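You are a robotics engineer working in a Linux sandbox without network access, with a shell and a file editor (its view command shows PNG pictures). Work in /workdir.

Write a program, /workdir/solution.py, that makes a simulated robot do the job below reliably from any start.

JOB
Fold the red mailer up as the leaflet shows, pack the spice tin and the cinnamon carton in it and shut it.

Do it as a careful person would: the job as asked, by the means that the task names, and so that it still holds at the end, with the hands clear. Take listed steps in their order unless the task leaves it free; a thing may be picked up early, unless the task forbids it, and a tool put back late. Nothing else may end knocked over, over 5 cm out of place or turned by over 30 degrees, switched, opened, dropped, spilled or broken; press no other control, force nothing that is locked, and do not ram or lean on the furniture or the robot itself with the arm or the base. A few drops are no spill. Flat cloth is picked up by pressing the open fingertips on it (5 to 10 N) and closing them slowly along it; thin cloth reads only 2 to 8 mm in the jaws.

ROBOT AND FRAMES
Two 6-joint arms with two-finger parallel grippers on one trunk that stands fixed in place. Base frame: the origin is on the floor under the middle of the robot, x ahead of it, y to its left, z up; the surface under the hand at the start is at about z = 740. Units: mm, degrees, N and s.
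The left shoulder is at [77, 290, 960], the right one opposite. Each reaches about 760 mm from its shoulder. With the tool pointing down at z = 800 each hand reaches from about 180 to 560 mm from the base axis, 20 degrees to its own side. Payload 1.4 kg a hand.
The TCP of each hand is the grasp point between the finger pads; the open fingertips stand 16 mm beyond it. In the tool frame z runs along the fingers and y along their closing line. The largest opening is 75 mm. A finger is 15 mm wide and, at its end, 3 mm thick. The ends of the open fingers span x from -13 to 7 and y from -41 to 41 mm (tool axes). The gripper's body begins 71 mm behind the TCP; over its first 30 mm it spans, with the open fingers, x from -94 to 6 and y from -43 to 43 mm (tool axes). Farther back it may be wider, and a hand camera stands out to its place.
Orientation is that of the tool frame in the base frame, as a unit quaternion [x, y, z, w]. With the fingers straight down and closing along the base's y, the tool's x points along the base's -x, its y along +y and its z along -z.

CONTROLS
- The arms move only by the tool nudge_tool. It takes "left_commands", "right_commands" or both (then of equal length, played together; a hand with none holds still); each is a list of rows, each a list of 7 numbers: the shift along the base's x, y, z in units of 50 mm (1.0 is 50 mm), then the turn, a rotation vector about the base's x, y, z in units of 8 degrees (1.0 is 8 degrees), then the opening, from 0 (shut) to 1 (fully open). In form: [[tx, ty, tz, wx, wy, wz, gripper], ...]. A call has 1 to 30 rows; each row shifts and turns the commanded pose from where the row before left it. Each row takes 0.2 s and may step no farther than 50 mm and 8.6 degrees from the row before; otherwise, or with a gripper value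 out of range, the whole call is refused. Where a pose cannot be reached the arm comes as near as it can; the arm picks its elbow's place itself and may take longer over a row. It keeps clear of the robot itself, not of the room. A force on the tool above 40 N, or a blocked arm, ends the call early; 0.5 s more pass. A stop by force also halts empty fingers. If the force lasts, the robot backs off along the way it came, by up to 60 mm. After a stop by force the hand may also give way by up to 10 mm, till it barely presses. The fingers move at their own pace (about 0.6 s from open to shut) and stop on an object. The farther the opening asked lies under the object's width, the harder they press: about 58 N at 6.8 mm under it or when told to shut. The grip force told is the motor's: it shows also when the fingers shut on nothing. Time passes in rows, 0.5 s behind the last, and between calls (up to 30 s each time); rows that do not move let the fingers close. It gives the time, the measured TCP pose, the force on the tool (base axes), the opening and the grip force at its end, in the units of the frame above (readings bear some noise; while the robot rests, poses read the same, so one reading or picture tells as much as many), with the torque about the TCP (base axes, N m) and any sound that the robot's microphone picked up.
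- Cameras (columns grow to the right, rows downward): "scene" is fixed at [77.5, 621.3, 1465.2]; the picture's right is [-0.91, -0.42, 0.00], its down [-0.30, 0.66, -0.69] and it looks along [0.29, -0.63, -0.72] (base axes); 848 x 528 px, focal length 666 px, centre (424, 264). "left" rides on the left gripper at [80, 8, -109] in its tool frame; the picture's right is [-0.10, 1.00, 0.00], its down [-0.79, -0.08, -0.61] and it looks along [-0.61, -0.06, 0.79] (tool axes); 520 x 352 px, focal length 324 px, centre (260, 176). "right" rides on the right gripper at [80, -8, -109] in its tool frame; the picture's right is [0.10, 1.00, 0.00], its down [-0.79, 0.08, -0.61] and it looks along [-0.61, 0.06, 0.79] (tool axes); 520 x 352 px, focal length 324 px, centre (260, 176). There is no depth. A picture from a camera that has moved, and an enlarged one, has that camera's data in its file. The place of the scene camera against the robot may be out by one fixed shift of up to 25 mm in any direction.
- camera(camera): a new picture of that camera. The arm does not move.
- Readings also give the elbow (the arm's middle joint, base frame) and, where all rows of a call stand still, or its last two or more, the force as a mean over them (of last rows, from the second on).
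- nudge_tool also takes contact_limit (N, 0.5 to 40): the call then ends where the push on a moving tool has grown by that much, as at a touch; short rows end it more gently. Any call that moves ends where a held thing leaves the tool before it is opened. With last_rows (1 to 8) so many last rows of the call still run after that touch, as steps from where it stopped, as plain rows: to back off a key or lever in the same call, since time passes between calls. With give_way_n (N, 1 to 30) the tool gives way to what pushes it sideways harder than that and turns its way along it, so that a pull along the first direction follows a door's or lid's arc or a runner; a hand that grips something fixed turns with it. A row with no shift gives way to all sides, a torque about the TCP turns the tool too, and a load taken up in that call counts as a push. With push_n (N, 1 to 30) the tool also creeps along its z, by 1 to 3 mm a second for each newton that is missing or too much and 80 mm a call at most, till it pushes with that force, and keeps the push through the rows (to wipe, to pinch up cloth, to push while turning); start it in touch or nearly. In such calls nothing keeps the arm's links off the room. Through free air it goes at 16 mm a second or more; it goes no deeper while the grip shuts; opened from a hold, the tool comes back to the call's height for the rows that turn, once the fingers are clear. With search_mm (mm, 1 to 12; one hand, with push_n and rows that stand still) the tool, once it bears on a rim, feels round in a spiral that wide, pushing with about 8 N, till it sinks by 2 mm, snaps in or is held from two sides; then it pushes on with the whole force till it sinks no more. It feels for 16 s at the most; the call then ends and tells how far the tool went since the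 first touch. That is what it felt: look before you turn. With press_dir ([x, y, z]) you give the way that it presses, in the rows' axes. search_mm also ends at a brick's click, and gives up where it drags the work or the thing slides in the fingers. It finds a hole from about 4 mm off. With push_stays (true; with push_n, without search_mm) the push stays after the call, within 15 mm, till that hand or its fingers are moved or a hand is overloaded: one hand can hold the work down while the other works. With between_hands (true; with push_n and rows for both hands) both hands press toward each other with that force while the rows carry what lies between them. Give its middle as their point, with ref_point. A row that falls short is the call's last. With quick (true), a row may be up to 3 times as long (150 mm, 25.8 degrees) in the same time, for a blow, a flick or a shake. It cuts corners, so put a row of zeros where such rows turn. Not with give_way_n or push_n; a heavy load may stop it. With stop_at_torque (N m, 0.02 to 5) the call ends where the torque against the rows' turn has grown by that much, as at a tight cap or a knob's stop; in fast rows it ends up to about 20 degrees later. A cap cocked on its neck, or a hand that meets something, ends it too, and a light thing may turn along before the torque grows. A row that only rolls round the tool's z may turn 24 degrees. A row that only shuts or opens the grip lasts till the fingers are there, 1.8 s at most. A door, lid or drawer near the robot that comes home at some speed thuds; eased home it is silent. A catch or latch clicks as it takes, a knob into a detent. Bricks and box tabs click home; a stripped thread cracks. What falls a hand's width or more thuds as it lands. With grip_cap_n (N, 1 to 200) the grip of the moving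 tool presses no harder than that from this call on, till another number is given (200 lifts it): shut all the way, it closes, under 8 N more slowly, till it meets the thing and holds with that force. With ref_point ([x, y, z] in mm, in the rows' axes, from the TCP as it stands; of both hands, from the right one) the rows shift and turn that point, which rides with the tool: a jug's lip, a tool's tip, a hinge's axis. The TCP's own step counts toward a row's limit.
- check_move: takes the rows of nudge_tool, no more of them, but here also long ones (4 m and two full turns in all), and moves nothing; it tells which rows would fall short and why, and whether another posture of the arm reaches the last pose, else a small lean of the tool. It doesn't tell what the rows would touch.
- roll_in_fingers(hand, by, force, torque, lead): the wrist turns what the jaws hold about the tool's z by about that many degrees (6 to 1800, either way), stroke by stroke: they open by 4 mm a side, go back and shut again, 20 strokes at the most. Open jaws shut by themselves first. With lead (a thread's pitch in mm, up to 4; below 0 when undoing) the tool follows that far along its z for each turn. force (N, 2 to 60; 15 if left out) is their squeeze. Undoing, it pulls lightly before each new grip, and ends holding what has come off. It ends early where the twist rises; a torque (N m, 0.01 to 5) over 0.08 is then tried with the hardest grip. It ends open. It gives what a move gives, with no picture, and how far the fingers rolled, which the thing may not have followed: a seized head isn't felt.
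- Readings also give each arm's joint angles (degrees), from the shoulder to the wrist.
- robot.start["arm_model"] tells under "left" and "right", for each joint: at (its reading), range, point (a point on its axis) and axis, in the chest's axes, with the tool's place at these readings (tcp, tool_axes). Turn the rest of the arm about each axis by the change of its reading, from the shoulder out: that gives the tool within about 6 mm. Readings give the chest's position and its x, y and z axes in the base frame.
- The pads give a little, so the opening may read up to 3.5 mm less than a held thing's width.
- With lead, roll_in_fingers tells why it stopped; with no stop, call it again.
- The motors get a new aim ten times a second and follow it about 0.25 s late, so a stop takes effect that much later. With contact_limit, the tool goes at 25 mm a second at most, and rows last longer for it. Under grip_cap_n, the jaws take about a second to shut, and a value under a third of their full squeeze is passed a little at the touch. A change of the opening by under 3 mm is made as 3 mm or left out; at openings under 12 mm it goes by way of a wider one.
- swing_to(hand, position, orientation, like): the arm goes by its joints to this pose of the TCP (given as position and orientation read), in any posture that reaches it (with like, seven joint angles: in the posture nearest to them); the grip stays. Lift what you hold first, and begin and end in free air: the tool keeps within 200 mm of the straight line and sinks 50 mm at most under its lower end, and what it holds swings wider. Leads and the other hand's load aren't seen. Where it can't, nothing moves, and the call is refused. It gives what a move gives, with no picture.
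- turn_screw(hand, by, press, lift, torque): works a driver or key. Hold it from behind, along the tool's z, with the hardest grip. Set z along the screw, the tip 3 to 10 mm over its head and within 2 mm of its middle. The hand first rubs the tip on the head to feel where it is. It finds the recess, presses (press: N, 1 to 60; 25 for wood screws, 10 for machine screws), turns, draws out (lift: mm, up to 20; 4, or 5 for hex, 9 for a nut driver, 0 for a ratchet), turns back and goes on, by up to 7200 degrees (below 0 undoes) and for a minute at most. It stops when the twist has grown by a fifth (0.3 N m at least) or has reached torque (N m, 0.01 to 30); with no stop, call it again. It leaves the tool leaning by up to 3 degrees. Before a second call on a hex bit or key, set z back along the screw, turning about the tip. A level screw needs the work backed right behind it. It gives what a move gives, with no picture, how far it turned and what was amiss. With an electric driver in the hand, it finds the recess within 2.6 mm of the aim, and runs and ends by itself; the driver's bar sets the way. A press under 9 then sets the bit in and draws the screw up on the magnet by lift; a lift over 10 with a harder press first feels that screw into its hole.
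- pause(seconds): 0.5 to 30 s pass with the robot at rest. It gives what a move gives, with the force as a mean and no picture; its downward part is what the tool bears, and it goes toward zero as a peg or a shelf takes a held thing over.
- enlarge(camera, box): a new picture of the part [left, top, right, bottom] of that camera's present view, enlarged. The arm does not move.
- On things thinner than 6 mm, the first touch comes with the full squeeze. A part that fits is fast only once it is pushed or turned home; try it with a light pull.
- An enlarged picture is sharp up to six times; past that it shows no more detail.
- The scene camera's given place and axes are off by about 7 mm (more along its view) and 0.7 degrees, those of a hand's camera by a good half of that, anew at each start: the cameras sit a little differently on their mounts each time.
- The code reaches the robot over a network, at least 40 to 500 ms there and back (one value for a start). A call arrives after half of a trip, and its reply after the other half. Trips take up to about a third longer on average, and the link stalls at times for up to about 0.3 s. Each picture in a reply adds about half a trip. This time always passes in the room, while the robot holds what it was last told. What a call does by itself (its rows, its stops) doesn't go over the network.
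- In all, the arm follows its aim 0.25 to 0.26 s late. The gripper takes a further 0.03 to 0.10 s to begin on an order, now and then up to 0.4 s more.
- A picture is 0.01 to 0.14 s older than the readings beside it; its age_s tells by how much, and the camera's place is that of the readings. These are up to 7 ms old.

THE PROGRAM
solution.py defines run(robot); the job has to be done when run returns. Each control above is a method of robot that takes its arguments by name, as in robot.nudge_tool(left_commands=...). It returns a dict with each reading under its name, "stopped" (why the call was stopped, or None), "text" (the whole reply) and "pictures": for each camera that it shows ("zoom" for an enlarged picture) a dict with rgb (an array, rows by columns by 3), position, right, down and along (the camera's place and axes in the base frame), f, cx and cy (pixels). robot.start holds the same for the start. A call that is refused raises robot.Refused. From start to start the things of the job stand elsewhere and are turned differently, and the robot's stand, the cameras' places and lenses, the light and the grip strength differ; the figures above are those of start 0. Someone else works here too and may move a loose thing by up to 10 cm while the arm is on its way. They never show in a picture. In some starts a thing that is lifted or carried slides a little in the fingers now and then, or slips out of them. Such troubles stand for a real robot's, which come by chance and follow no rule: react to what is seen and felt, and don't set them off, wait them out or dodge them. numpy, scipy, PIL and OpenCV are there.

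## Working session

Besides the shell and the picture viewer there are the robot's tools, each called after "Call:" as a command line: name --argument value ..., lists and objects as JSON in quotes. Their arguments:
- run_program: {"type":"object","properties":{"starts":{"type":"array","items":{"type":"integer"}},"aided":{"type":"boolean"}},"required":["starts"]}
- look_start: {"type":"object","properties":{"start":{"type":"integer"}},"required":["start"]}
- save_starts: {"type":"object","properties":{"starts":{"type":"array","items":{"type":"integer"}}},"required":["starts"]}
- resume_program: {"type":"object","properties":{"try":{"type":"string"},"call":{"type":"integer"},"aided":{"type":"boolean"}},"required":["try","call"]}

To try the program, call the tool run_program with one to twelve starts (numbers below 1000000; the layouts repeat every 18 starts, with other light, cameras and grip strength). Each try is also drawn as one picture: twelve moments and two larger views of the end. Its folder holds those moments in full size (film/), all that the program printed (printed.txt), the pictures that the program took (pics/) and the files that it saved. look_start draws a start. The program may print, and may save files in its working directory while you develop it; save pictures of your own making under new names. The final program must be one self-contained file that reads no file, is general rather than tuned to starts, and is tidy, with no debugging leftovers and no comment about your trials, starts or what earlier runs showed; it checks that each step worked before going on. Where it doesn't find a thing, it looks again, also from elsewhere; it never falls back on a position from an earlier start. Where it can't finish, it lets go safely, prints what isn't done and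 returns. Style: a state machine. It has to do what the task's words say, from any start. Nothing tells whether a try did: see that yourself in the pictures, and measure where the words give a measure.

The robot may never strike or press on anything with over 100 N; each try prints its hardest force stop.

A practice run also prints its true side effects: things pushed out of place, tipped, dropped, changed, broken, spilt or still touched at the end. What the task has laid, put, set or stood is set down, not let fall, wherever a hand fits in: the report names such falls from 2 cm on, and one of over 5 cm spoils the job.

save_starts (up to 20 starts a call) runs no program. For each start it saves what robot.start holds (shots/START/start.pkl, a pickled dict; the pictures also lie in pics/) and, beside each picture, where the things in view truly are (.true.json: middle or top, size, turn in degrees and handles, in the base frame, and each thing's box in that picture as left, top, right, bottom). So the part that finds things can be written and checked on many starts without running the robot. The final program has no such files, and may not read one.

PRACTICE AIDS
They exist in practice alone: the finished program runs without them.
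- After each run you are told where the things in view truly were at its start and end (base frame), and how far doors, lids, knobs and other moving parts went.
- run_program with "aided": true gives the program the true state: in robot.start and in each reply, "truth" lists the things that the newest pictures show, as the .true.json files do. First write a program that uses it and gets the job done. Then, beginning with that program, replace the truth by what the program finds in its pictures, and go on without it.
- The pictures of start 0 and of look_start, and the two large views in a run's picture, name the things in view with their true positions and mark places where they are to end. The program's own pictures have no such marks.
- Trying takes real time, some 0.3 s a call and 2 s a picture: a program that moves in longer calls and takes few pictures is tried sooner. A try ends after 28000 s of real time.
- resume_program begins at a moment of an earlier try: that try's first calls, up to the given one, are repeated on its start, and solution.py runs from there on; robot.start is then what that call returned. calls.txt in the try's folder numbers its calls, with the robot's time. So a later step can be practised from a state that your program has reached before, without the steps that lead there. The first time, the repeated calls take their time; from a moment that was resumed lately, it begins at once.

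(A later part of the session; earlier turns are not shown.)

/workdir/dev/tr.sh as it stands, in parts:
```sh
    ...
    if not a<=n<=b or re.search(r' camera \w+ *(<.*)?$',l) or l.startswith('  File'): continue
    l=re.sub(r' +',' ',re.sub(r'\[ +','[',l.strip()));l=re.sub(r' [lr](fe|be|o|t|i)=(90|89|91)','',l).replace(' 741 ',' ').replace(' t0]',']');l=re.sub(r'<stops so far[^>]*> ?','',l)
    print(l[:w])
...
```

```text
truly, parts that move: red mailer left wall top turns from 90 (shut) to 0 (open) degrees: 0 at the start, -0.6 to 96.3 on the way, 88.7 at the end; red mailer left outer wall turns from 90 (shut) to 0 (open) degrees: -0 at the start, -0.2 to 90.4 on the way, 89.6 at the end; red mailer left inner wall turns from 90 (shut) to 0 (open) degrees: 0 at the start, 0 to 109.1 on the way, 90.7 at the end; red mailer left back ear turns from 90 (shut) to 0 (open) degrees: 0 at the start, -23.5 to 153.3 on the way, 89.5 at the end; red mailer left front ear turns from 90 (shut) to 0 (open) degrees: -0 at the start, -0 to 152.5 on the way, 89.5 at the end; red mailer left lid wing turns from 90 (shut) to 0 (open) degrees: 0 at the start, -2.3 to 166.3 on the way, 95.2 at the end; red mailer right outer wall turns from 90 (shut) to 0 (open) degrees: -0 at the start, -0 to 90.4 on the way, 89.6 at the end; red mailer right wall top turns from 90 (shut) to 0 (open) degrees: 0 at the start, 0 to 99.1 on the way, 90.1 at the end
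@397 The mailer is folded, packed and shut.
again {'pack_tight': 3}

start 226: the program ran to its end; ended at 782 s after 379 calls; force stops 0; side effects: none; picture: runs/100_start226/film.png
truly, at the start (base frame, mm): red mailer middle [279.0, -103.0, 741.0], turned -58.0 degrees; spice tin middle [295.0, 206.0, 750.0], turned -59.0 degrees; red mailer inside top [282.0, -101.0, 743.0], turned -58.0 degrees; cinnamon carton middle [358.0, -394.0, 750.0], turned 128.0 degrees; red mailer right front ear middle [267.0, -253.0, 741.0], turned to -0.0 degrees (shut 90.0, open 0.0); red mailer left back ear middle [290.0, 48.0, 741.0], turned to 0.0 degrees (shut 90.0, open 0.0); red mailer left outer wall middle [209.0, 8.0, 741.0], turned to -0.0 degrees (shut 90.0, open 0.0); red mailer right outer wall middle [348.0, -213.0, 741.0], turned to -0.0 degrees (shut 90.0, open 0.0); red mailer right wall top middle [368.0, -244.0, 741.0], turned to 0.0 degrees (shut 90.0, open 0.0); red mailer left wall top middle [189.0, 38.0, 741.0], turned to 0.0 degrees (shut 90.0, open 0.0); red mailer right inner wall middle [386.0, -274.0, 741.0], turned to 0.0 degrees (shut 90.0, open 0.0); red mailer back wall middle [356.0, -54.0, 741.0], turned to -0.0 degrees (shut 90.0, open 0.0); red mailer left inner wall middle [171.0, 68.0, 741.0], turned to 0.0 degrees (shut 90.0, open 0.0); red mailer left lid wing middle [373.0, 88.0, 741.0], turned to 0.0 degrees (shut 90.0, open 0.0); red mailer front wall middle [201.0, -151.0, 741.0], turned to 0.0 degrees (shut 90.0, open 0.0); red mailer lid middle [432.0, -6.0, 741.0], turned to -0.0 degrees (shut 90.0, open 0.0)
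truly, at the end (base frame, mm): red mailer left wall top middle [385.0, 81.0, 807.0], turned to 90.3 degrees (shut 90.0, open 0.0); red mailer right wall top middle [375.0, -109.0, 806.0], turned to 90.6 degrees (shut 90.0, open 0.0); red mailer left lid wing middle [385.0, 71.0, 780.0], turned to 95.5 degrees (shut 90.0, open 0.0); red mailer right lid wing middle [376.0, -99.0, 780.0], turned to 95.2 degrees (shut 90.0, open 0.0); red mailer left outer wall middle [385.0, 84.0, 774.0], turned to 89.6 degrees (shut 90.0, open 0.0); red mailer right outer wall middle [374.0, -112.0, 774.0], turned to 89.6 degrees (shut 90.0, open 0.0); red mailer left inner wall middle [385.0, 77.0, 774.0], turned to 89.1 degrees (shut 90.0, open 0.0); red mailer right inner wall middle [375.0, -105.0, 774.0], turned to 88.8 degrees (shut 90.0, open 0.0); red mailer lid middle [380.0, -14.0, 804.0], turned to 91.1 degrees (shut 90.0, open 0.0); red mailer back wall middle [438.0, -17.0, 774.0], turned to 91.2 degrees (shut 90.0, open 0.0); red mailer tuck flap middle [323.0, -11.0, 773.0], turned to 88.5 degrees (shut 90.0, open 0.0); red mailer front wall middle [320.0, -11.0, 774.0], turned to 89.2 degrees (shut 90.0, open 0.0); leaflet middle [731.0, -100.0, 873.0], turned -90.0 degrees
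truly, parts that move: red mailer right front ear turns from 90 (shut) to 0 (open) degrees: -0 at the start, -5.8 to 160.9 on the way, 89.5 at the end; red mailer left back ear turns from 90 (shut) to 0 (open) degrees: 0 at the start, -35.2 to 153.9 on the way, 89.5 at the end; red mailer left outer wall turns from 90 (shut) to 0 (open) degrees: -0 at the start, -0.3 to 90.5 on the way, 89.6 at the end; red mailer right outer wall turns from 90 (shut) to 0 (open) degrees: -0 at the start, -0 to 90.4 on the way, 89.6 at the end; red mailer right wall top turns from 90 (shut) to 0 (open) degrees: 0 at the start, 0 to 99.5 on the way, 90.6 at the end; red mailer left wall top turns from 90 (shut) to 0 (open) degrees: 0 at the start, -0.7 to 97.6 on the way, 90.3 at the end; red mailer right inner wall turns from 90 (shut) to 0 (open) degrees: 0 at the start, -0.1 to 104.4 on the way, 88.8 at the end; red mailer back wall turns from 90 (shut) to 0 (open) degrees: -0 at the start, -0.1 to 149.8 on the way, 91.2 at the end
@379 The mailer is folded, packed and shut.
again {'lay_blank': 3, 'centre': 4, 'bend_back': 2, 'crease_back': 2, 'pack_tight': 3}

start 228: the program ran to its end; ended at 762 s after 357 calls; force stops 0; side effects: none; picture: runs/100_start228/film.png
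truly, at the start (base frame, mm): red mailer middle [424.0, 91.0, 741.0], turned -72.0 degrees; spice tin middle [533.0, 431.0, 750.0], turned -173.0 degrees; red mailer inside top [427.0, 92.0, 743.0], turned -72.0 degrees; cinnamon carton middle [651.0, -188.0, 750.0], turned -6.0 degrees; red mailer left front ear middle [300.0, 177.0, 741.0], turned to -0.0 degrees (shut 90.0, open 0.0); red mailer left outer wall middle [382.0, 215.0, 741.0], turned to -0.0 degrees (shut 90.0, open 0.0); red mailer left wall top middle [371.0, 249.0, 741.0], turned to 0.0 degrees (shut 90.0, open 0.0); red mailer front wall middle [337.0, 62.0, 741.0], turned to 0.0 degrees (shut 90.0, open 0.0); red mailer left inner wall middle [360.0, 282.0, 741.0], turned to 0.0 degrees (shut 90.0, open 0.0); red mailer left back ear middle [471.0, 234.0, 741.0], turned to 0.0 degrees (shut 90.0, open 0.0); red mailer back wall middle [511.0, 119.0, 741.0], turned to -0.0 degrees (shut 90.0, open 0.0); red mailer right front ear middle [376.0, -53.0, 741.0], turned to -0.0 degrees (shut 90.0, open 0.0); red mailer right outer wall middle [465.0, -34.0, 741.0], turned to -0.0 degrees (shut 90.0, open 0.0); red mailer left lid wing middle [561.0, 253.0, 741.0], turned to 0.0 degrees (shut 90.0, open 0.0); red mailer right wall top middle [476.0, -68.0, 741.0], turned to 0.0 degrees (shut 90.0, open 0.0); red mailer lid middle [596.0, 148.0, 741.0], turned to -0.0 degrees (shut 90.0, open 0.0)
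truly, at the end (base frame, mm): red mailer left wall top middle [377.0, 93.0, 807.0], turned to 90.0 degrees (shut 90.0, open 0.0); red mailer right wall top middle [365.0, -97.0, 807.0], turned to 89.7 degrees (shut 90.0, open 0.0); red mailer left lid wing middle [377.0, 82.0, 780.0], turned to 95.3 degrees (shut 90.0, open 0.0); red mailer left outer wall middle [377.0, 96.0, 774.0], turned to 89.6 degrees (shut 90.0, open 0.0); red mailer left inner wall middle [377.0, 89.0, 775.0], turned to 89.4 degrees (shut 90.0, open 0.0); red mailer right lid wing middle [366.0, -87.0, 780.0], turned to 94.3 degrees (shut 90.0, open 0.0); red mailer right outer wall middle [365.0, -101.0, 774.0], turned to 89.6 degrees (shut 90.0, open 0.0); red mailer right inner wall middle [365.0, -93.0, 775.0], turned to 89.6 degrees (shut 90.0, open 0.0); red mailer lid middle [371.0, -2.0, 804.0], turned to 90.9 degrees (shut 90.0, open 0.0); red mailer back wall middle [429.0, -6.0, 774.0], turned to 91.2 degrees (shut 90.0, open 0.0); red mailer tuck flap middle [315.0, 1.0, 773.0], turned to 88.7 degrees (shut 90.0, open 0.0); red mailer front wall middle [312.0, 2.0, 774.0], turned to 89.2 degrees (shut 90.0, open 0.0)
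truly, parts that move: red mailer left front ear turns from 90 (shut) to 0 (open) degrees: -0 at the start, -0 to 153.2 on the way, 89.5 at the end; red mailer left outer wall turns from 90 (shut) to 0 (open) degrees: -0 at the start, -0 to 90.4 on the way, 89.6 at the end; red mailer left wall top turns from 90 (shut) to 0 (open) degrees: 0 at the start, 0 to 99.5 on the way, 90 at the end; red mailer front wall turns from 90 (shut) to 0 (open) degrees: 0 at the start, 0 to 103.1 on the way, 89.2 at the end; red mailer left inner wall turns from 90 (shut) to 0 (open) degrees: 0 at the start, 0 to 108.4 on the way, 89.4 at the end; red mailer left back ear turns from 90 (shut) to 0 (open) degrees: 0 at the start, -32.6 to 148.7 on the way, 89.5 at the end; red mailer back wall turns from 90 (shut) to 0 (open) degrees: -0 at the start, -0.1 to 149.8 on the way, 91.2 at the end; red mailer right front ear turns from 90 (shut) to 0 (open) degrees: -0 at the start, -0 to 156.8 on the way, 89.5 at the end
@357 The mailer is folded, packed and shut.

start 229: the program ran to its end; ended at 799 s after 387 calls; force stops 1, the hardest at 40 N; side effects: none; picture: runs/100_start229/film.png
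truly, at the start (base frame, mm): red mailer middle [464.0, 43.0, 741.0], turned -102.0 degrees; spice tin middle [570.0, 367.0, 750.0], turned 35.0 degrees; red mailer inside top [468.0, 42.0, 743.0], turned -102.0 degrees; cinnamon carton middle [623.0, -241.0, 750.0], turned -68.0 degrees; red mailer left front ear middle [401.0, 180.0, 741.0], turned to -0.0 degrees (shut 90.0, open 0.0); red mailer front wall middle [375.0, 62.0, 741.0], turned to 0.0 degrees (shut 90.0, open 0.0); red mailer left outer wall middle [491.0, 171.0, 741.0], turned to -0.0 degrees (shut 90.0, open 0.0); red mailer left wall top middle [499.0, 206.0, 741.0], turned to 0.0 degrees (shut 90.0, open 0.0); red mailer left inner wall middle [506.0, 240.0, 741.0], turned to 0.0 degrees (shut 90.0, open 0.0); red mailer right front ear middle [351.0, -57.0, 741.0], turned to -0.0 degrees (shut 90.0, open 0.0); red mailer left back ear middle [578.0, 143.0, 741.0], turned to 0.0 degrees (shut 90.0, open 0.0); red mailer back wall middle [554.0, 24.0, 741.0], turned to -0.0 degrees (shut 90.0, open 0.0); red mailer right outer wall middle [437.0, -85.0, 741.0], turned to -0.0 degrees (shut 90.0, open 0.0); red mailer right wall top middle [430.0, -121.0, 741.0], turned to 0.0 degrees (shut 90.0, open 0.0); red mailer right back ear middle [527.0, -95.0, 741.0], turned to 0.0 degrees (shut 90.0, open 0.0); red mailer left lid wing middle [665.0, 114.0, 741.0], turned to 0.0 degrees (shut 90.0, open 0.0)
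truly, at the end (base frame, mm): red mailer left wall top middle [382.0, 96.0, 807.0], turned to 89.1 degrees (shut 90.0, open 0.0); red mailer right wall top middle [377.0, -94.0, 807.0], turned to 90.1 degrees (shut 90.0, open 0.0); red mailer left lid wing middle [383.0, 86.0, 780.0], turned to 95.1 degrees (shut 90.0, open 0.0); red mailer left outer wall middle [382.0, 100.0, 774.0], turned to 89.6 degrees (shut 90.0, open 0.0); red mailer left inner wall middle [382.0, 92.0, 775.0], turned to 90.2 degrees (shut 90.0, open 0.0); red mailer right lid wing middle [378.0, -84.0, 780.0], turned to 95.4 degrees (shut 90.0, open 0.0); red mailer right outer wall middle [376.0, -97.0, 774.0], turned to 89.6 degrees (shut 90.0, open 0.0); red mailer right inner wall middle [377.0, -90.0, 775.0], turned to 89.3 degrees (shut 90.0, open 0.0); red mailer lid middle [380.0, 1.0, 804.0], turned to 91.1 degrees (shut 90.0, open 0.0); red mailer back wall middle [438.0, -1.0, 774.0], turned to 91.2 degrees (shut 90.0, open 0.0); red mailer tuck flap middle [323.0, 3.0, 773.0], turned to 88.5 degrees (shut 90.0, open 0.0); red mailer front wall middle [320.0, 3.0, 774.0], turned to 89.2 degrees (shut 90.0, open 0.0)
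truly, parts that move: red mailer left front ear turns from 90 (shut) to 0 (open) degrees: -0 at the start, -0 to 162 on the way, 89.5 at the end; red mailer front wall turns from 90 (shut) to 0 (open) degrees: 0 at the start, 0 to 103.6 on the way, 89.2 at the end; red mailer left outer wall turns from 90 (shut) to 0 (open) degrees: -0 at the start, -0 to 90.6 on the way, 89.6 at the end; red mailer left wall top turns from 90 (shut) to 0 (open) degrees: 0 at the start, 0 to 97.6 on the way, 89.1 at the end; red mailer left inner wall turns from 90 (shut) to 0 (open) degrees: 0 at the start, 0 to 108.9 on the way, 90.2 at the end; red mailer right front ear turns from 90 (shut) to 0 (open) degrees: -0 at the start, -0 to 158 on the way, 89.5 at the end; red mailer left back ear turns from 90 (shut) to 0 (open) degrees: 0 at the start, -24.7 to 93 on the way, 89.5 at the end; red mailer back wall turns from 90 (shut) to 0 (open) degrees: -0 at the start, -0.1 to 147.3 on the way, 91.2 at the end
@122 Could not raise the front wall: a move ended early: stopped in row 12 (left hand): the force on the tool passed its limit at 40 N (the readings are fr
@387 The mailer is folded, packed and shut.
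again {'lay_blank': 3, 'raise_front': 2}

start 230: the program ran to its end; ended at 862 s after 394 calls; force stops 0; side effects: none; picture: runs/100_start230/film.png
truly, at the start (base frame, mm): red mailer middle [305.0, -51.0, 741.0], turned -110.0 degrees; spice tin middle [480.0, 305.0, 750.0], turned -11.0 degrees; red mailer inside top [309.0, -52.0, 743.0], turned -110.0 degrees; cinnamon carton middle [300.0, -414.0, 750.0], turned -62.0 degrees; red mailer right back ear middle [349.0, -196.0, 741.0], turned to 0.0 degrees (shut 90.0, open 0.0); red mailer right outer wall middle [261.0, -174.0, 741.0], turned to -0.0 degrees (shut 90.0, open 0.0); red mailer right wall top middle [249.0, -208.0, 741.0], turned to 0.0 degrees (shut 90.0, open 0.0); red mailer right lid wing middle [439.0, -217.0, 741.0], turned to 0.0 degrees (shut 90.0, open 0.0); red mailer right inner wall middle [237.0, -241.0, 741.0], turned to 0.0 degrees (shut 90.0, open 0.0); red mailer back wall middle [391.0, -82.0, 741.0], turned to -0.0 degrees (shut 90.0, open 0.0); red mailer lid middle [476.0, -112.0, 741.0], turned to -0.0 degrees (shut 90.0, open 0.0); red mailer right front ear middle [179.0, -134.0, 741.0], turned to -0.0 degrees (shut 90.0, open 0.0); red mailer front wall middle [219.0, -20.0, 741.0], turned to 0.0 degrees (shut 90.0, open 0.0); red mailer tuck flap middle [557.0, -142.0, 741.0], turned to -0.0 degrees (shut 90.0, open 0.0); red mailer left back ear middle [431.0, 33.0, 741.0], turned to 0.0 degrees (shut 90.0, open 0.0); red mailer left lid wing middle [514.0, -8.0, 741.0], turned to 0.0 degrees (shut 90.0, open 0.0)
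truly, at the end (base frame, mm): red mailer left wall top middle [384.0, 92.0, 807.0], turned to 88.4 degrees (shut 90.0, open 0.0); red mailer right wall top middle [373.0, -98.0, 806.0], turned to 90.5 degrees (shut 90.0, open 0.0); red mailer left lid wing middle [384.0, 82.0, 780.0], turned to 95.3 degrees (shut 90.0, open 0.0); red mailer left outer wall middle [384.0, 96.0, 774.0], turned to 89.6 degrees (shut 90.0, open 0.0); red mailer right lid wing middle [374.0, -87.0, 780.0], turned to 95.4 degrees (shut 90.0, open 0.0); red mailer left inner wall middle [384.0, 88.0, 775.0], turned to 90.9 degrees (shut 90.0, open 0.0); red mailer right outer wall middle [373.0, -101.0, 774.0], turned to 89.6 degrees (shut 90.0, open 0.0); red mailer right inner wall middle [373.0, -94.0, 774.0], turned to 88.9 degrees (shut 90.0, open 0.0); red mailer lid middle [379.0, -3.0, 804.0], turned to 91.1 degrees (shut 90.0, open 0.0); red mailer back wall middle [437.0, -6.0, 774.0], turned to 91.2 degrees (shut 90.0, open 0.0); red mailer tuck flap middle [322.0, 1.0, 773.0], turned to 88.5 degrees (shut 90.0, open 0.0); red mailer front wall middle [319.0, 1.0, 774.0], turned to 89.2 degrees (shut 90.0, open 0.0); leaflet middle [732.0, -12.0, 873.0], turned -91.0 degrees
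truly, parts that move: red mailer right back ear turns from 90 (shut) to 0 (open) degrees: 0 at the start, -22.2 to 154.9 on the way, 89.5 at the end; red mailer right outer wall turns from 90 (shut) to 0 (open) degrees: -0 at the start, -0 to 90.4 on the way, 89.6 at the end; red mailer right wall top turns from 90 (shut) to 0 (open) degrees: 0 at the start, 0 to 99.7 on the way, 90.5 at the end; red mailer right lid wing turns from 90 (shut) to 0 (open) degrees: 0 at the start, -0.1 to 166.3 on the way, 95.4 at the end; red mailer right inner wall turns from 90 (shut) to 0 (open) degrees: 0 at the start, 0 to 107.5 on the way, 88.9 at the end; red mailer back wall turns from 90 (shut) to 0 (open) degrees: -0 at the start, -0.1 to 146.4 on the way, 91.2 at the end; red mailer lid turns from 90 (shut) to 0 (open) degrees: -0 at the start, -3.9 to 91.2 on the way, 91.1 at the end; red mailer right front ear turns from 90 (shut) to 0 (open) degrees: -0 at the start, -0 to 152.8 on the way, 89.5 at the end
@394 The mailer is folded, packed and shut.
again {'tuck_in': 2}

start 231: the program ran to its end; ended at 763 s after 361 calls; force stops 0; side effects: none; picture: runs/100_start231/film.png
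truly, at the start (base frame, mm): red mailer middle [335.0, 3.0, 741.0], turned -110.0 degrees; spice tin middle [456.0, 318.0, 750.0], turned 62.0 degrees; red mailer inside top [339.0, 2.0, 743.0], turned -110.0 degrees; cinnamon carton middle [412.0, -337.0, 750.0], turned 138.0 degrees; red mailer right outer wall middle [290.0, -120.0, 741.0], turned to -0.0 degrees (shut 90.0, open 0.0); red mailer right wall top middle [277.0, -153.0, 741.0], turned to 0.0 degrees (shut 90.0, open 0.0); red mailer left front ear middle [293.0, 148.0, 741.0], turned to -0.0 degrees (shut 90.0, open 0.0); red mailer right inner wall middle [265.0, -186.0, 741.0], turned to 0.0 degrees (shut 90.0, open 0.0); red mailer right back ear middle [378.0, -142.0, 741.0], turned to 0.0 degrees (shut 90.0, open 0.0); red mailer left outer wall middle [381.0, 126.0, 741.0], turned to -0.0 degrees (shut 90.0, open 0.0); red mailer left wall top middle [393.0, 160.0, 741.0], turned to 0.0 degrees (shut 90.0, open 0.0); red mailer front wall middle [250.0, 35.0, 741.0], turned to 0.0 degrees (shut 90.0, open 0.0); red mailer right front ear middle [209.0, -79.0, 741.0], turned to -0.0 degrees (shut 90.0, open 0.0); red mailer left inner wall middle [405.0, 193.0, 741.0], turned to 0.0 degrees (shut 90.0, open 0.0); red mailer left back ear middle [462.0, 86.0, 741.0], turned to 0.0 degrees (shut 90.0, open 0.0); red mailer back wall middle [421.0, -28.0, 741.0], turned to -0.0 degrees (shut 90.0, open 0.0)
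truly, at the end (base frame, mm): red mailer left wall top middle [389.0, 87.0, 807.0], turned to 89.4 degrees (shut 90.0, open 0.0); red mailer right wall top middle [389.0, -104.0, 807.0], turned to 89.8 degrees (shut 90.0, open 0.0); red mailer left lid wing middle [390.0, 76.0, 780.0], turned to 96.1 degrees (shut 90.0, open 0.0); red mailer left outer wall middle [389.0, 90.0, 774.0], turned to 89.6 degrees (shut 90.0, open 0.0); red mailer left inner wall middle [389.0, 83.0, 775.0], turned to 90.0 degrees (shut 90.0, open 0.0); red mailer right lid wing middle [390.0, -93.0, 780.0], turned to 96.0 degrees (shut 90.0, open 0.0); red mailer right outer wall middle [389.0, -107.0, 774.0], turned to 89.6 degrees (shut 90.0, open 0.0); red mailer right inner wall middle [389.0, -100.0, 775.0], turned to 89.5 degrees (shut 90.0, open 0.0); red mailer lid middle [389.0, -8.0, 804.0], turned to 91.2 degrees (shut 90.0, open 0.0); red mailer back wall middle [447.0, -8.0, 774.0], turned to 91.1 degrees (shut 90.0, open 0.0); red mailer tuck flap middle [333.0, -8.0, 773.0], turned to 88.4 degrees (shut 90.0, open 0.0); red mailer front wall middle [330.0, -8.0, 774.0], turned to 89.3 degrees (shut 90.0, open 0.0); leaflet middle [781.0, 0.0, 873.0], turned -90.0 degrees
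truly, parts that move: red mailer right outer wall turns from 90 (shut) to 0 (open) degrees: -0 at the start, -0 to 90.4 on the way, 89.6 at the end; red mailer right wall top turns from 90 (shut) to 0 (open) degrees: 0 at the start, 0 to 99.5 on the way, 89.8 at the end; red mailer left front ear turns from 90 (shut) to 0 (open) degrees: -0 at the start, -0 to 157.3 on the way, 89.5 at the end; red mailer right inner wall turns from 90 (shut) to 0 (open) degrees: 0 at the start, 0 to 108.4 on the way, 89.5 at the end; red mailer right back ear turns from 90 (shut) to 0 (open) degrees: 0 at the start, -33.1 to 157.8 on the way, 89.5 at the end; red mailer left outer wall turns from 90 (shut) to 0 (open) degrees: -0 at the start, -0.4 to 90.4 on the way, 89.6 at the end; red mailer left wall top turns from 90 (shut) to 0 (open) degrees: 0 at the start, -0.7 to 99.1 on the way, 89.4 at the end; red mailer front wall turns from 90 (shut) to 0 (open) degrees: 0 at the start, 0 to 103.3 on the way, 89.3 at the end
@361 The mailer is folded, packed and shut.
again {'centre': 3}

start 232: the program ran to its end; ended at 728 s after 356 calls; force stops 0; side effects: none; picture: runs/100_start232/film.png
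truly, at the start (base frame, mm): red mailer middle [279.0, 127.0, 741.0], turned -56.0 degrees; spice tin middle [430.0, 529.0, 750.0], turned -48.0 degrees; red mailer inside top [282.0, 129.0, 743.0], turned -56.0 degrees; cinnamon carton middle [241.0, -218.0, 750.0], turned -167.0 degrees; red mailer left back ear middle [286.0, 277.0, 741.0], turned to 0.0 degrees (shut 90.0, open 0.0); red mailer left outer wall middle [206.0, 235.0, 741.0], turned to -0.0 degrees (shut 90.0, open 0.0); red mailer left lid wing middle [368.0, 320.0, 741.0], turned to 0.0 degrees (shut 90.0, open 0.0); red mailer left wall top middle [186.0, 265.0, 741.0], turned to 0.0 degrees (shut 90.0, open 0.0); red mailer back wall middle [355.0, 178.0, 741.0], turned to -0.0 degrees (shut 90.0, open 0.0); red mailer left inner wall middle [166.0, 294.0, 741.0], turned to 0.0 degrees (shut 90.0, open 0.0); red mailer lid middle [430.0, 228.0, 741.0], turned to -0.0 degrees (shut 90.0, open 0.0); red mailer front wall middle [203.0, 76.0, 741.0], turned to 0.0 degrees (shut 90.0, open 0.0); red mailer tuck flap middle [501.0, 276.0, 741.0], turned to -0.0 degrees (shut 90.0, open 0.0); red mailer right back ear middle [422.0, 76.0, 741.0], turned to 0.0 degrees (shut 90.0, open 0.0); red mailer right lid wing middle [492.0, 136.0, 741.0], turned to 0.0 degrees (shut 90.0, open 0.0); red mailer right outer wall middle [352.0, 18.0, 741.0], turned to -0.0 degrees (shut 90.0, open 0.0)
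truly, at the end (base frame, mm): red mailer left wall top middle [413.0, 81.0, 807.0], turned to 88.0 degrees (shut 90.0, open 0.0); red mailer right wall top middle [407.0, -109.0, 806.0], turned to 91.5 degrees (shut 90.0, open 0.0); red mailer left lid wing middle [413.0, 71.0, 780.0], turned to 95.1 degrees (shut 90.0, open 0.0); red mailer left outer wall middle [413.0, 84.0, 774.0], turned to 89.6 degrees (shut 90.0, open 0.0); red mailer left inner wall middle [413.0, 77.0, 775.0], turned to 91.3 degrees (shut 90.0, open 0.0); red mailer right lid wing middle [408.0, -99.0, 780.0], turned to 94.7 degrees (shut 90.0, open 0.0); red mailer right outer wall middle [407.0, -113.0, 774.0], turned to 89.6 degrees (shut 90.0, open 0.0); red mailer right inner wall middle [408.0, -105.0, 774.0], turned to 87.9 degrees (shut 90.0, open 0.0); red mailer lid middle [410.0, -14.0, 804.0], turned to 91.2 degrees (shut 90.0, open 0.0); red mailer back wall middle [469.0, -16.0, 774.0], turned to 91.1 degrees (shut 90.0, open 0.0); red mailer tuck flap middle [354.0, -12.0, 773.0], turned to 88.4 degrees (shut 90.0, open 0.0); red mailer front wall middle [351.0, -12.0, 774.0], turned to 89.2 degrees (shut 90.0, open 0.0); leaflet middle [728.0, 121.0, 873.0], turned -92.0 degrees
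truly, parts that move: red mailer left back ear turns from 90 (shut) to 0 (open) degrees: 0 at the start, -21.4 to 92.8 on the way, 89.5 at the end; red mailer left outer wall turns from 90 (shut) to 0 (open) degrees: -0 at the start, -0 to 90.6 on the way, 89.6 at the end; red mailer left lid wing turns from 90 (shut) to 0 (open) degrees: 0 at the start, 0 to 165.7 on the way, 95.1 at the end; red mailer left wall top turns from 90 (shut) to 0 (open) degrees: 0 at the start, 0 to 96.3 on the way, 88 at the end; red mailer back wall turns from 90 (shut) to 0 (open) degrees: -0 at the start, -0.1 to 146.3 on the way, 91.1 at the end; red mailer left inner wall turns from 90 (shut) to 0 (open) degrees: 0 at the start, -0.1 to 112 on the way, 91.3 at the end; red mailer lid turns from 90 (shut) to 0 (open) degrees: -0 at the start, -4.9 to 91.2 on the way, 91.2 at the end; red mailer front wall turns from 90 (shut) to 0 (open) degrees: 0 at the start, 0 to 103.4 on the way, 89.2 at the end
@356 The mailer is folded, packed and shut.
again {'centre': 3}

start 233: the program ran to its end; ended at 800 s after 352 calls; force stops 1, the hardest at 40 N; side effects: none; picture: runs/100_start233/film.png
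truly, at the start (base frame, mm): red mailer middle [380.0, -160.0, 741.0], turned -94.0 degrees; spice tin middle [325.0, 228.0, 750.0], turned -57.0 degrees; red mailer inside top [384.0, -161.0, 743.0], turned -94.0 degrees; cinnamon carton middle [441.0, -566.0, 750.0], turned -82.0 degrees; red mailer left front ear middle [298.0, -34.0, 741.0], turned to -0.0 degrees (shut 90.0, open 0.0); red mailer left outer wall middle [389.0, -30.0, 741.0], turned to -0.0 degrees (shut 90.0, open 0.0); red mailer left wall top middle [391.0, 6.0, 741.0], turned to 0.0 degrees (shut 90.0, open 0.0); red mailer front wall middle [289.0, -155.0, 741.0], turned to 0.0 degrees (shut 90.0, open 0.0); red mailer left inner wall middle [393.0, 41.0, 741.0], turned to 0.0 degrees (shut 90.0, open 0.0); red mailer left back ear middle [478.0, -45.0, 741.0], turned to 0.0 degrees (shut 90.0, open 0.0); red mailer back wall middle [472.0, -166.0, 741.0], turned to -0.0 degrees (shut 90.0, open 0.0); red mailer right front ear middle [283.0, -276.0, 741.0], turned to -0.0 degrees (shut 90.0, open 0.0); red mailer right outer wall middle [372.0, -291.0, 741.0], turned to -0.0 degrees (shut 90.0, open 0.0); red mailer left lid wing middle [569.0, -61.0, 741.0], turned to 0.0 degrees (shut 90.0, open 0.0); red mailer right inner wall middle [368.0, -362.0, 741.0], turned to 0.0 degrees (shut 90.0, open 0.0); red mailer right wall top middle [370.0, -327.0, 741.0], turned to 0.0 degrees (shut 90.0, open 0.0)
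truly, at the end (base frame, mm): red mailer left wall top middle [364.0, 90.0, 807.0], turned to 89.8 degrees (shut 90.0, open 0.0); red mailer right wall top middle [365.0, -100.0, 807.0], turned to 89.2 degrees (shut 90.0, open 0.0); red mailer left lid wing middle [365.0, 79.0, 780.0], turned to 96.6 degrees (shut 90.0, open 0.0); red mailer left outer wall middle [364.0, 94.0, 774.0], turned to 89.6 degrees (shut 90.0, open 0.0); red mailer left inner wall middle [364.0, 86.0, 775.0], turned to 89.6 degrees (shut 90.0, open 0.0); red mailer right lid wing middle [366.0, -89.0, 780.0], turned to 95.9 degrees (shut 90.0, open 0.0); red mailer right outer wall middle [365.0, -103.0, 774.0], turned to 89.6 degrees (shut 90.0, open 0.0); red mailer right inner wall middle [365.0, -96.0, 775.0], turned to 90.2 degrees (shut 90.0, open 0.0); red mailer lid middle [365.0, -5.0, 804.0], turned to 91.3 degrees (shut 90.0, open 0.0); red mailer back wall middle [423.0, -4.0, 774.0], turned to 91.0 degrees (shut 90.0, open 0.0); red mailer tuck flap middle [308.0, -5.0, 773.0], turned to 88.3 degrees (shut 90.0, open 0.0); red mailer front wall middle [305.0, -5.0, 774.0], turned to 89.3 degrees (shut 90.0, open 0.0); leaflet middle [780.0, -81.0, 873.0], turned -92.0 degrees
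truly, parts that move: red mailer left front ear turns from 90 (shut) to 0 (open) degrees: -0 at the start, -0 to 159.2 on the way, 89.5 at the end; red mailer left outer wall turns from 90 (shut) to 0 (open) degrees: -0 at the start, -0.6 to 90.5 on the way, 89.6 at the end; red mailer left wall top turns from 90 (shut) to 0 (open) degrees: 0 at the start, -0.7 to 97.4 on the way, 89.8 at the end; red mailer front wall turns from 90 (shut) to 0 (open) degrees: 0 at the start, 0 to 104 on the way, 89.3 at the end; red mailer left inner wall turns from 90 (shut) to 0 (open) degrees: 0 at the start, 0 to 108.5 on the way, 89.6 at the end; red mailer left back ear turns from 90 (shut) to 0 (open) degrees: 0 at the start, -37.4 to 144.6 on the way, 89.5 at the end; red mailer back wall turns from 90 (shut) to 0 (open) degrees: -0 at the start, -0.1 to 150.3 on the way, 91 at the end; red mailer right front ear turns from 90 (shut) to 0 (open) degrees: -0 at the start, -0 to 158.5 on the way, 89.5 at the end
@352 The mailer is folded, packed and shut.
again {'centre': 3}

start 234: the program ran to its end; ended at 701 s after 347 calls; force stops 0; side effects: none; picture: runs/100_start234/film.png
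truly, at the start (base frame, mm): red mailer middle [329.0, -13.0, 741.0], turned -80.0 degrees; spice tin middle [394.0, 370.0, 750.0], turned -121.0 degrees; red mailer inside top [333.0, -12.0, 743.0], turned -80.0 degrees; cinnamon carton middle [460.0, -387.0, 750.0], turned -71.0 degrees; red mailer right outer wall middle [351.0, -142.0, 741.0], turned to -0.0 degrees (shut 90.0, open 0.0); red mailer right front ear middle [260.0, -148.0, 741.0], turned to -0.0 degrees (shut 90.0, open 0.0); red mailer right wall top middle [357.0, -177.0, 741.0], turned to 0.0 degrees (shut 90.0, open 0.0); red mailer right inner wall middle [363.0, -212.0, 741.0], turned to 0.0 degrees (shut 90.0, open 0.0); red mailer front wall middle [239.0, -28.0, 741.0], turned to 0.0 degrees (shut 90.0, open 0.0); red mailer right back ear middle [438.0, -117.0, 741.0], turned to 0.0 degrees (shut 90.0, open 0.0); red mailer back wall middle [420.0, 2.0, 741.0], turned to -0.0 degrees (shut 90.0, open 0.0); red mailer left front ear middle [220.0, 92.0, 741.0], turned to -0.0 degrees (shut 90.0, open 0.0); red mailer left outer wall middle [307.0, 116.0, 741.0], turned to -0.0 degrees (shut 90.0, open 0.0); red mailer left wall top middle [301.0, 152.0, 741.0], turned to 0.0 degrees (shut 90.0, open 0.0); red mailer left inner wall middle [295.0, 186.0, 741.0], turned to 0.0 degrees (shut 90.0, open 0.0); red mailer right lid wing middle [527.0, -92.0, 741.0], turned to 0.0 degrees (shut 90.0, open 0.0)
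truly, at the end (base frame, mm): red mailer left wall top middle [366.0, 95.0, 807.0], turned to 88.5 degrees (shut 90.0, open 0.0); red mailer right wall top middle [363.0, -96.0, 807.0], turned to 89.8 degrees (shut 90.0, open 0.0); red mailer left lid wing middle [366.0, 84.0, 780.0], turned to 95.3 degrees (shut 90.0, open 0.0); red mailer left outer wall middle [366.0, 98.0, 774.0], turned to 89.6 degrees (shut 90.0, open 0.0); red mailer left inner wall middle [366.0, 91.0, 775.0], turned to 90.8 degrees (shut 90.0, open 0.0); red mailer right lid wing middle [364.0, -86.0, 780.0], turned to 94.5 degrees (shut 90.0, open 0.0); red mailer right outer wall middle [363.0, -99.0, 774.0], turned to 89.6 degrees (shut 90.0, open 0.0); red mailer right inner wall middle [363.0, -92.0, 775.0], turned to 89.6 degrees (shut 90.0, open 0.0); red mailer lid middle [365.0, -1.0, 804.0], turned to 91.0 degrees (shut 90.0, open 0.0); red mailer back wall middle [423.0, -1.0, 774.0], turned to 91.2 degrees (shut 90.0, open 0.0); red mailer tuck flap middle [308.0, 0.0, 773.0], turned to 88.6 degrees (shut 90.0, open 0.0); red mailer front wall middle [305.0, 0.0, 774.0], turned to 89.2 degrees (shut 90.0, open 0.0); leaflet middle [731.0, 0.0, 873.0], turned -90.0 degrees
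truly, parts that move: red mailer right outer wall turns from 90 (shut) to 0 (open) degrees: -0 at the start, -0.7 to 90.4 on the way, 89.6 at the end; red mailer right front ear turns from 90 (shut) to 0 (open) degrees: -0 at the start, -0 to 158.2 on the way, 89.5 at the end; red mailer right wall top turns from 90 (shut) to 0 (open) degrees: 0 at the start, -0.7 to 98.4 on the way, 89.8 at the end; red mailer right inner wall turns from 90 (shut) to 0 (open) degrees: 0 at the start, 0 to 109.5 on the way, 89.6 at the end; red mailer front wall turns from 90 (shut) to 0 (open) degrees: 0 at the start, 0 to 103.5 on the way, 89.2 at the end; red mailer right back ear turns from 90 (shut) to 0 (open) degrees: 0 at the start, -33.8 to 146.5 on the way, 89.5 at the end; red mailer back wall turns from 90 (shut) to 0 (open) degrees: -0 at the start, -0.1 to 149.4 on the way, 91.2 at the end; red mailer left front ear turns from 90 (shut) to 0 (open) degrees: -0 at the start, -0 to 157.7 on the way, 89.5 at the end
@347 The mailer is folded, packed and shut.

start 235: the program ran to its end; ended at 741 s after 378 calls; force stops 1, the hardest at 40 N; side effects: none; picture: runs/100_start235/film.png
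truly, at the start (base frame, mm): red mailer middle [302.0, -53.0, 741.0], turned -106.0 degrees; spice tin middle [483.0, 158.0, 750.0], turned -15.0 degrees; red mailer inside top [306.0, -55.0, 743.0], turned -106.0 degrees; cinnamon carton middle [423.0, -343.0, 750.0], turned -88.0 degrees; red mailer right back ear middle [355.0, -195.0, 741.0], turned to 0.0 degrees (shut 90.0, open 0.0); red mailer right lid wing middle [446.0, -211.0, 741.0], turned to 0.0 degrees (shut 90.0, open 0.0); red mailer right wall top middle [256.0, -214.0, 741.0], turned to 0.0 degrees (shut 90.0, open 0.0); red mailer right inner wall middle [246.0, -248.0, 741.0], turned to 0.0 degrees (shut 90.0, open 0.0); red mailer right outer wall middle [266.0, -179.0, 741.0], turned to -0.0 degrees (shut 90.0, open 0.0); red mailer back wall middle [390.0, -79.0, 741.0], turned to -0.0 degrees (shut 90.0, open 0.0); red mailer lid middle [477.0, -104.0, 741.0], turned to -0.0 degrees (shut 90.0, open 0.0); red mailer right front ear middle [182.0, -145.0, 741.0], turned to -0.0 degrees (shut 90.0, open 0.0); red mailer tuck flap middle [559.0, -128.0, 741.0], turned to -0.0 degrees (shut 90.0, open 0.0); red mailer front wall middle [215.0, -28.0, 741.0], turned to 0.0 degrees (shut 90.0, open 0.0); red mailer left inner wall middle [358.0, 141.0, 741.0], turned to 0.0 degrees (shut 90.0, open 0.0); red mailer left lid wing middle [508.0, 3.0, 741.0], turned to 0.0 degrees (shut 90.0, open 0.0)
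truly, at the end (base frame, mm): red mailer left wall top middle [382.0, 78.0, 807.0], turned to 89.2 degrees (shut 90.0, open 0.0); red mailer right wall top middle [366.0, -111.0, 806.0], turned to 90.9 degrees (shut 90.0, open 0.0); red mailer left lid wing middle [382.0, 68.0, 780.0], turned to 95.5 degrees (shut 90.0, open 0.0); red mailer left outer wall middle [383.0, 82.0, 774.0], turned to 89.6 degrees (shut 90.0, open 0.0); red mailer left inner wall middle [382.0, 75.0, 775.0], turned to 90.2 degrees (shut 90.0, open 0.0); red mailer right lid wing middle [368.0, -101.0, 780.0], turned to 95.3 degrees (shut 90.0, open 0.0); red mailer right outer wall middle [366.0, -115.0, 774.0], turned to 89.6 degrees (shut 90.0, open 0.0); red mailer right inner wall middle [367.0, -108.0, 774.0], turned to 88.5 degrees (shut 90.0, open 0.0); red mailer lid middle [375.0, -17.0, 804.0], turned to 91.1 degrees (shut 90.0, open 0.0); red mailer back wall middle [433.0, -21.0, 774.0], turned to 91.2 degrees (shut 90.0, open 0.0); red mailer tuck flap middle [318.0, -12.0, 773.0], turned to 88.5 degrees (shut 90.0, open 0.0); red mailer front wall middle [315.0, -12.0, 774.0], turned to 89.2 degrees (shut 90.0, open 0.0); leaflet middle [729.0, -88.0, 873.0], turned -91.0 degrees
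truly, parts that move: red mailer right back ear turns from 90 (shut) to 0 (open) degrees: 0 at the start, -32.5 to 156.2 on the way, 89.5 at the end; red mailer right lid wing turns from 90 (shut) to 0 (open) degrees: 0 at the start, 0 to 165.9 on the way, 95.3 at the end; red mailer right wall top turns from 90 (shut) to 0 (open) degrees: 0 at the start, 0 to 99.5 on the way, 90.9 at the end; red mailer right inner wall turns from 90 (shut) to 0 (open) degrees: 0 at the start, -0.1 to 107.8 on the way, 88.5 at the end; red mailer right outer wall turns from 90 (shut) to 0 (open) degrees: -0 at the start, -0 to 90.4 on the way, 89.6 at the end; red mailer back wall turns from 90 (shut) to 0 (open) degrees: -0 at the start, -0 to 149.8 on the way, 91.2 at the end; red mailer lid turns from 90 (shut) to 0 (open) degrees: -0 at the start, -4.4 to 91.1 on the way, 91.1 at the end; red mailer right front ear turns from 90 (shut) to 0 (open) degrees: -0 at the start, -5.2 to 157.2 on the way, 89.5 at the end
@378 The mailer is folded, packed and shut.
again {'centre': 3}
```

```bash
cd /workdir; for r in 229 232; do echo == $r; awk '/--- left_ears/,/--- right_wall/' runs/100_start$r/trace.txt | sed 's/<stops so far[^>]*>//' | cut -c1-170 | head -30; done
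```

```text
== 229
--- left_ears @170
171 369.1 hold_front r:[-64 -58  24] lag[3 0 1] F[ 0 -1  3] w2  [393 13 741 2 t0] 
172 370.7 hold_front r:[-64 -61  21] lag[4 3 5] F[-3  0 20] w2  [393 13 742 2 t0] 
173 373.7 release_front l:[-66  55 107] lag[ 1 -1 -1] F[ 2  0 -3] w40  [393 13 741 2 t0] 
174 380.4 fold_ears l:[-24  82  30] lag[4 3 1] F[ 3  1 -2] w0  [393 12 741 2 t0] LFE=120
175 381.6 fold_ears l:[-42  64  30] lag[8 3 1] F[ 3  1 -2] w0  [393 12 741 2 t0] LFE=162
176 386.2 pause  [393 12 741 2 t0] 
177 387.8 fold_ears l:[ -7 186  52] lag[-3 -1 -2] F[-3 -2  0] w0  [393 12 741 2 t0] LFE=94
178 393.2 fold_ears l:[52 65 37] lag[-8  1 -7] F[-2  1  3] w0  [393 12 741 2 t0] 
179 397.8 pause  [393 12 741 2 t0] 
180 399.8 fold_ears l:[ 12 187  50] lag[-2 -2  0] F[-3 -2  2] w0  [393 12 741 2 t0] 
181 402.0 fold_ears l:[-49 126 150] lag[-1 -1  0] F[-4  2 -2] w74  [393 12 741 2 t0] 
182   0.0 camera left 
    fit l131 [393.5   7.    1. ] f=86 b=64 lfe=88 lbe=88 lw=2 rfe=88 rbe=84
183 405.6 fold_ears l:[  1 215 159] lag[-1  0  1] F[-3  0 -2] w0  [393 12 741 2 t0] LBE=84
184   0.0 camera left 
    fit l136 [392.1   5.7   1.1] f=86 b=65 lfe=88 lbe=86 lw=2 rfe=88 rbe=84
--- left_wall @184
185 410.5 prop_back l:[105  84  34] lag[-1  1  1] F[ 6  2 -2] w0  [393 13 741 2 t0] 
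186 417.2 prop_back l:[ 10 210 122] lag[-2  1  2] F[5 0 0] w0  [392 13 741 2 t0] BW=87
187 419.0 prop_back l:[  2 215 159] lag[-2  0  1] F[ 5 -1  0] w0  [392 13 741 2 t0] 
188   0.0 camera left 
    fit l97 [390.3   4.8   1.1] f=86 b=88 lfe=88 lbe=86 lw=2 rfe=88 rbe=84
189 423.7 lift_flap l:[-23 245  12] lag[ 1 -1  0] F[1 1 2] w0 r:[-63 -63  31] lag[2 1 2] F[2 1 2] w2  [393 11 757 2 t9] ROW=9
190 425.1 lift_flap l:[-22 204  11] lag[ 0 -1  1] F[0 3 3] w0  [393 11 757 2 t9] LOW=2
191 427.3 lift_flap r:[-65 -62  21] lag[3 5 5] F[-1 -3 21] w2  [395 8 741 1 t0] LIW=7 LOW=13 LWT=8 ROW=1
192 430.9 lift_flap l:[-23 110  85] lag[ 1  3 -2] F[1 1 0] w58  [395 8 741 1 t0] BW=85 LBE=90 LOW=90
193 432.7 roll_wall l:[-23  84  72] lag[ 1 -1  4] F[-1  4  5] w58  [395 8 741 1 t0] LBE=93 LIW=13 LWT=35
194 434.8 roll_wall l:[-23  79  48] lag[ 1 -4  7] F[-2  2  0] w58  [395 8 741 1 t0] LIW=11 LWT=86
195 436.2 roll_wall l:[-22  79  37] lag[ 0 -2  2] F[-2  2  4] w44  [395 8 741 1 t0] LBE=90 LIW=29 LWT=96
== 232
--- left_ears @149
150 315.7 hold_front r:[-61 -60  25] lag[0 2 1] F[0 0 2] w2 [395 11 741 0 t0] 
151 317.4 hold_front r:[-62 -61  22] lag[1 3 4] F[-3 -2 21] w2 [395 11 742 0 t0] 
152 320.5 release_front l:[-65  48 107] lag[-2  0 -1] F[ 2  0 -1] w40 [395 11 741 0 t0] 
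153 327.1 fold_ears l:[-25  80  32] lag[ 5  5 -1] F[ 2  1 -2] w0 [396 11 741 0 t0] 
154 328.3 fold_ears l:[-43  62  31] lag[9 4 0] F[ 2  1 -3] w0 [396 11 741 0 t0] 
155 332.9 pause [396 11 741 0 t0] 
156 334.4 fold_ears l:[-10 185  51] lag[ 0  0 -1] F[-3 -2  2] w0 [396 11 741 0 t0] 
157 339.9 fold_ears l:[52 65 37] lag[-8  1 -7] F[-3  1  2] w0 [396 11 741 0 t0] BW=61
158 344.4 pause [396 11 741 0 t0] 
159 346.4 fold_ears l:[  9 183  50] lag[1 2 0] F[-4 -2  3] w0 [396 11 741 0 t0] BW=63
160 348.6 fold_ears l:[-50 124 151] lag[ 0  1 -1] F[0 1 0] w75 [396 11 741 0 t0] 
161   0.0 camera left 
    fit l116 [392.6   9.6  -0.3] f=86 b=63 lfe=88 lbe=89 lw=3 rfe=88 rbe=86
162 351.8 fold_ears l:[  0 214 160] lag[0 1 0] F[-4  1 -2] w0 [396 11 741 0 t0] LBE=84 LFE=91
163   0.0 camera left 
    fit l124 [393.7  10.5  -0.1] f=86 b=64 lfe=88 lbe=88 lw=3 rfe=88 rbe=86
--- left_wall @163
164 356.7 prop_back l:[102  84  32] lag[2 1 3] F[ 5  1 -3] w0 [396 11 741 0 t0] 
165 363.3 prop_back l:[  7 209 122] lag[1 1 2] F[-1  0 -1] w0 [395 12 741 0 t0] BW=86
166 365.2 prop_back l:[ -1 214 160] lag[1 1 0] F[3 1 0] w0 [395 12 741 0 t0] 
167   0.0 camera left 
    fit l108 [392.3   9.5  -0.2] f=86 b=87 lfe=88 lbe=88 lw=3 rfe=88 rbe=86
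168 369.9 lift_flap l:[-25 243  12] lag[3 1 0] F[0 0 1] w0 r:[-61 -63  31] lag[0 1 1] F[0 2 2] w2 [396 10 757 0 t9] ROW=9
169 371.3 lift_flap l:[-24 203  10] lag[2 0 2] F[-1  1  2] w0 [396 10 757 0 t9] LIW=2 LOW=3 LWT=2
170 373.4 lift_flap r:[-62 -61  23] lag[1 4 3] F[-3 -4 19] w2 [397 9 741 -1 t0] FW=86 LIW=8 LOW=14 LWT=8 ROW=1
171 377.0 lift_flap l:[-24 110  85] lag[ 2  4 -2] F[ 3  2 -1] w58 [397 9 741 -1 t0] BW=85 LBE=90 LOW=90
172 378.8 roll_wall l:[-24  84  73] lag[ 2 -1  2] F[0 5 5] w59 [397 9 741 -1 t0] LBE=92 LIW=13 LWT=35
173 380.8 roll_wall l:[-24  79  48] lag[ 2 -4  7] F[1 1 1] w56 [397 9 741 -1 t0] LFE=94 LIW=11 LWT=88
174 382.2 roll_wall l:[-23  79  37] lag[ 1 -1  2] F[-3  3  4] w46 [397 9 741 -1 t0] LBE=90 LFE=91 LIW=30 LWT=95
```

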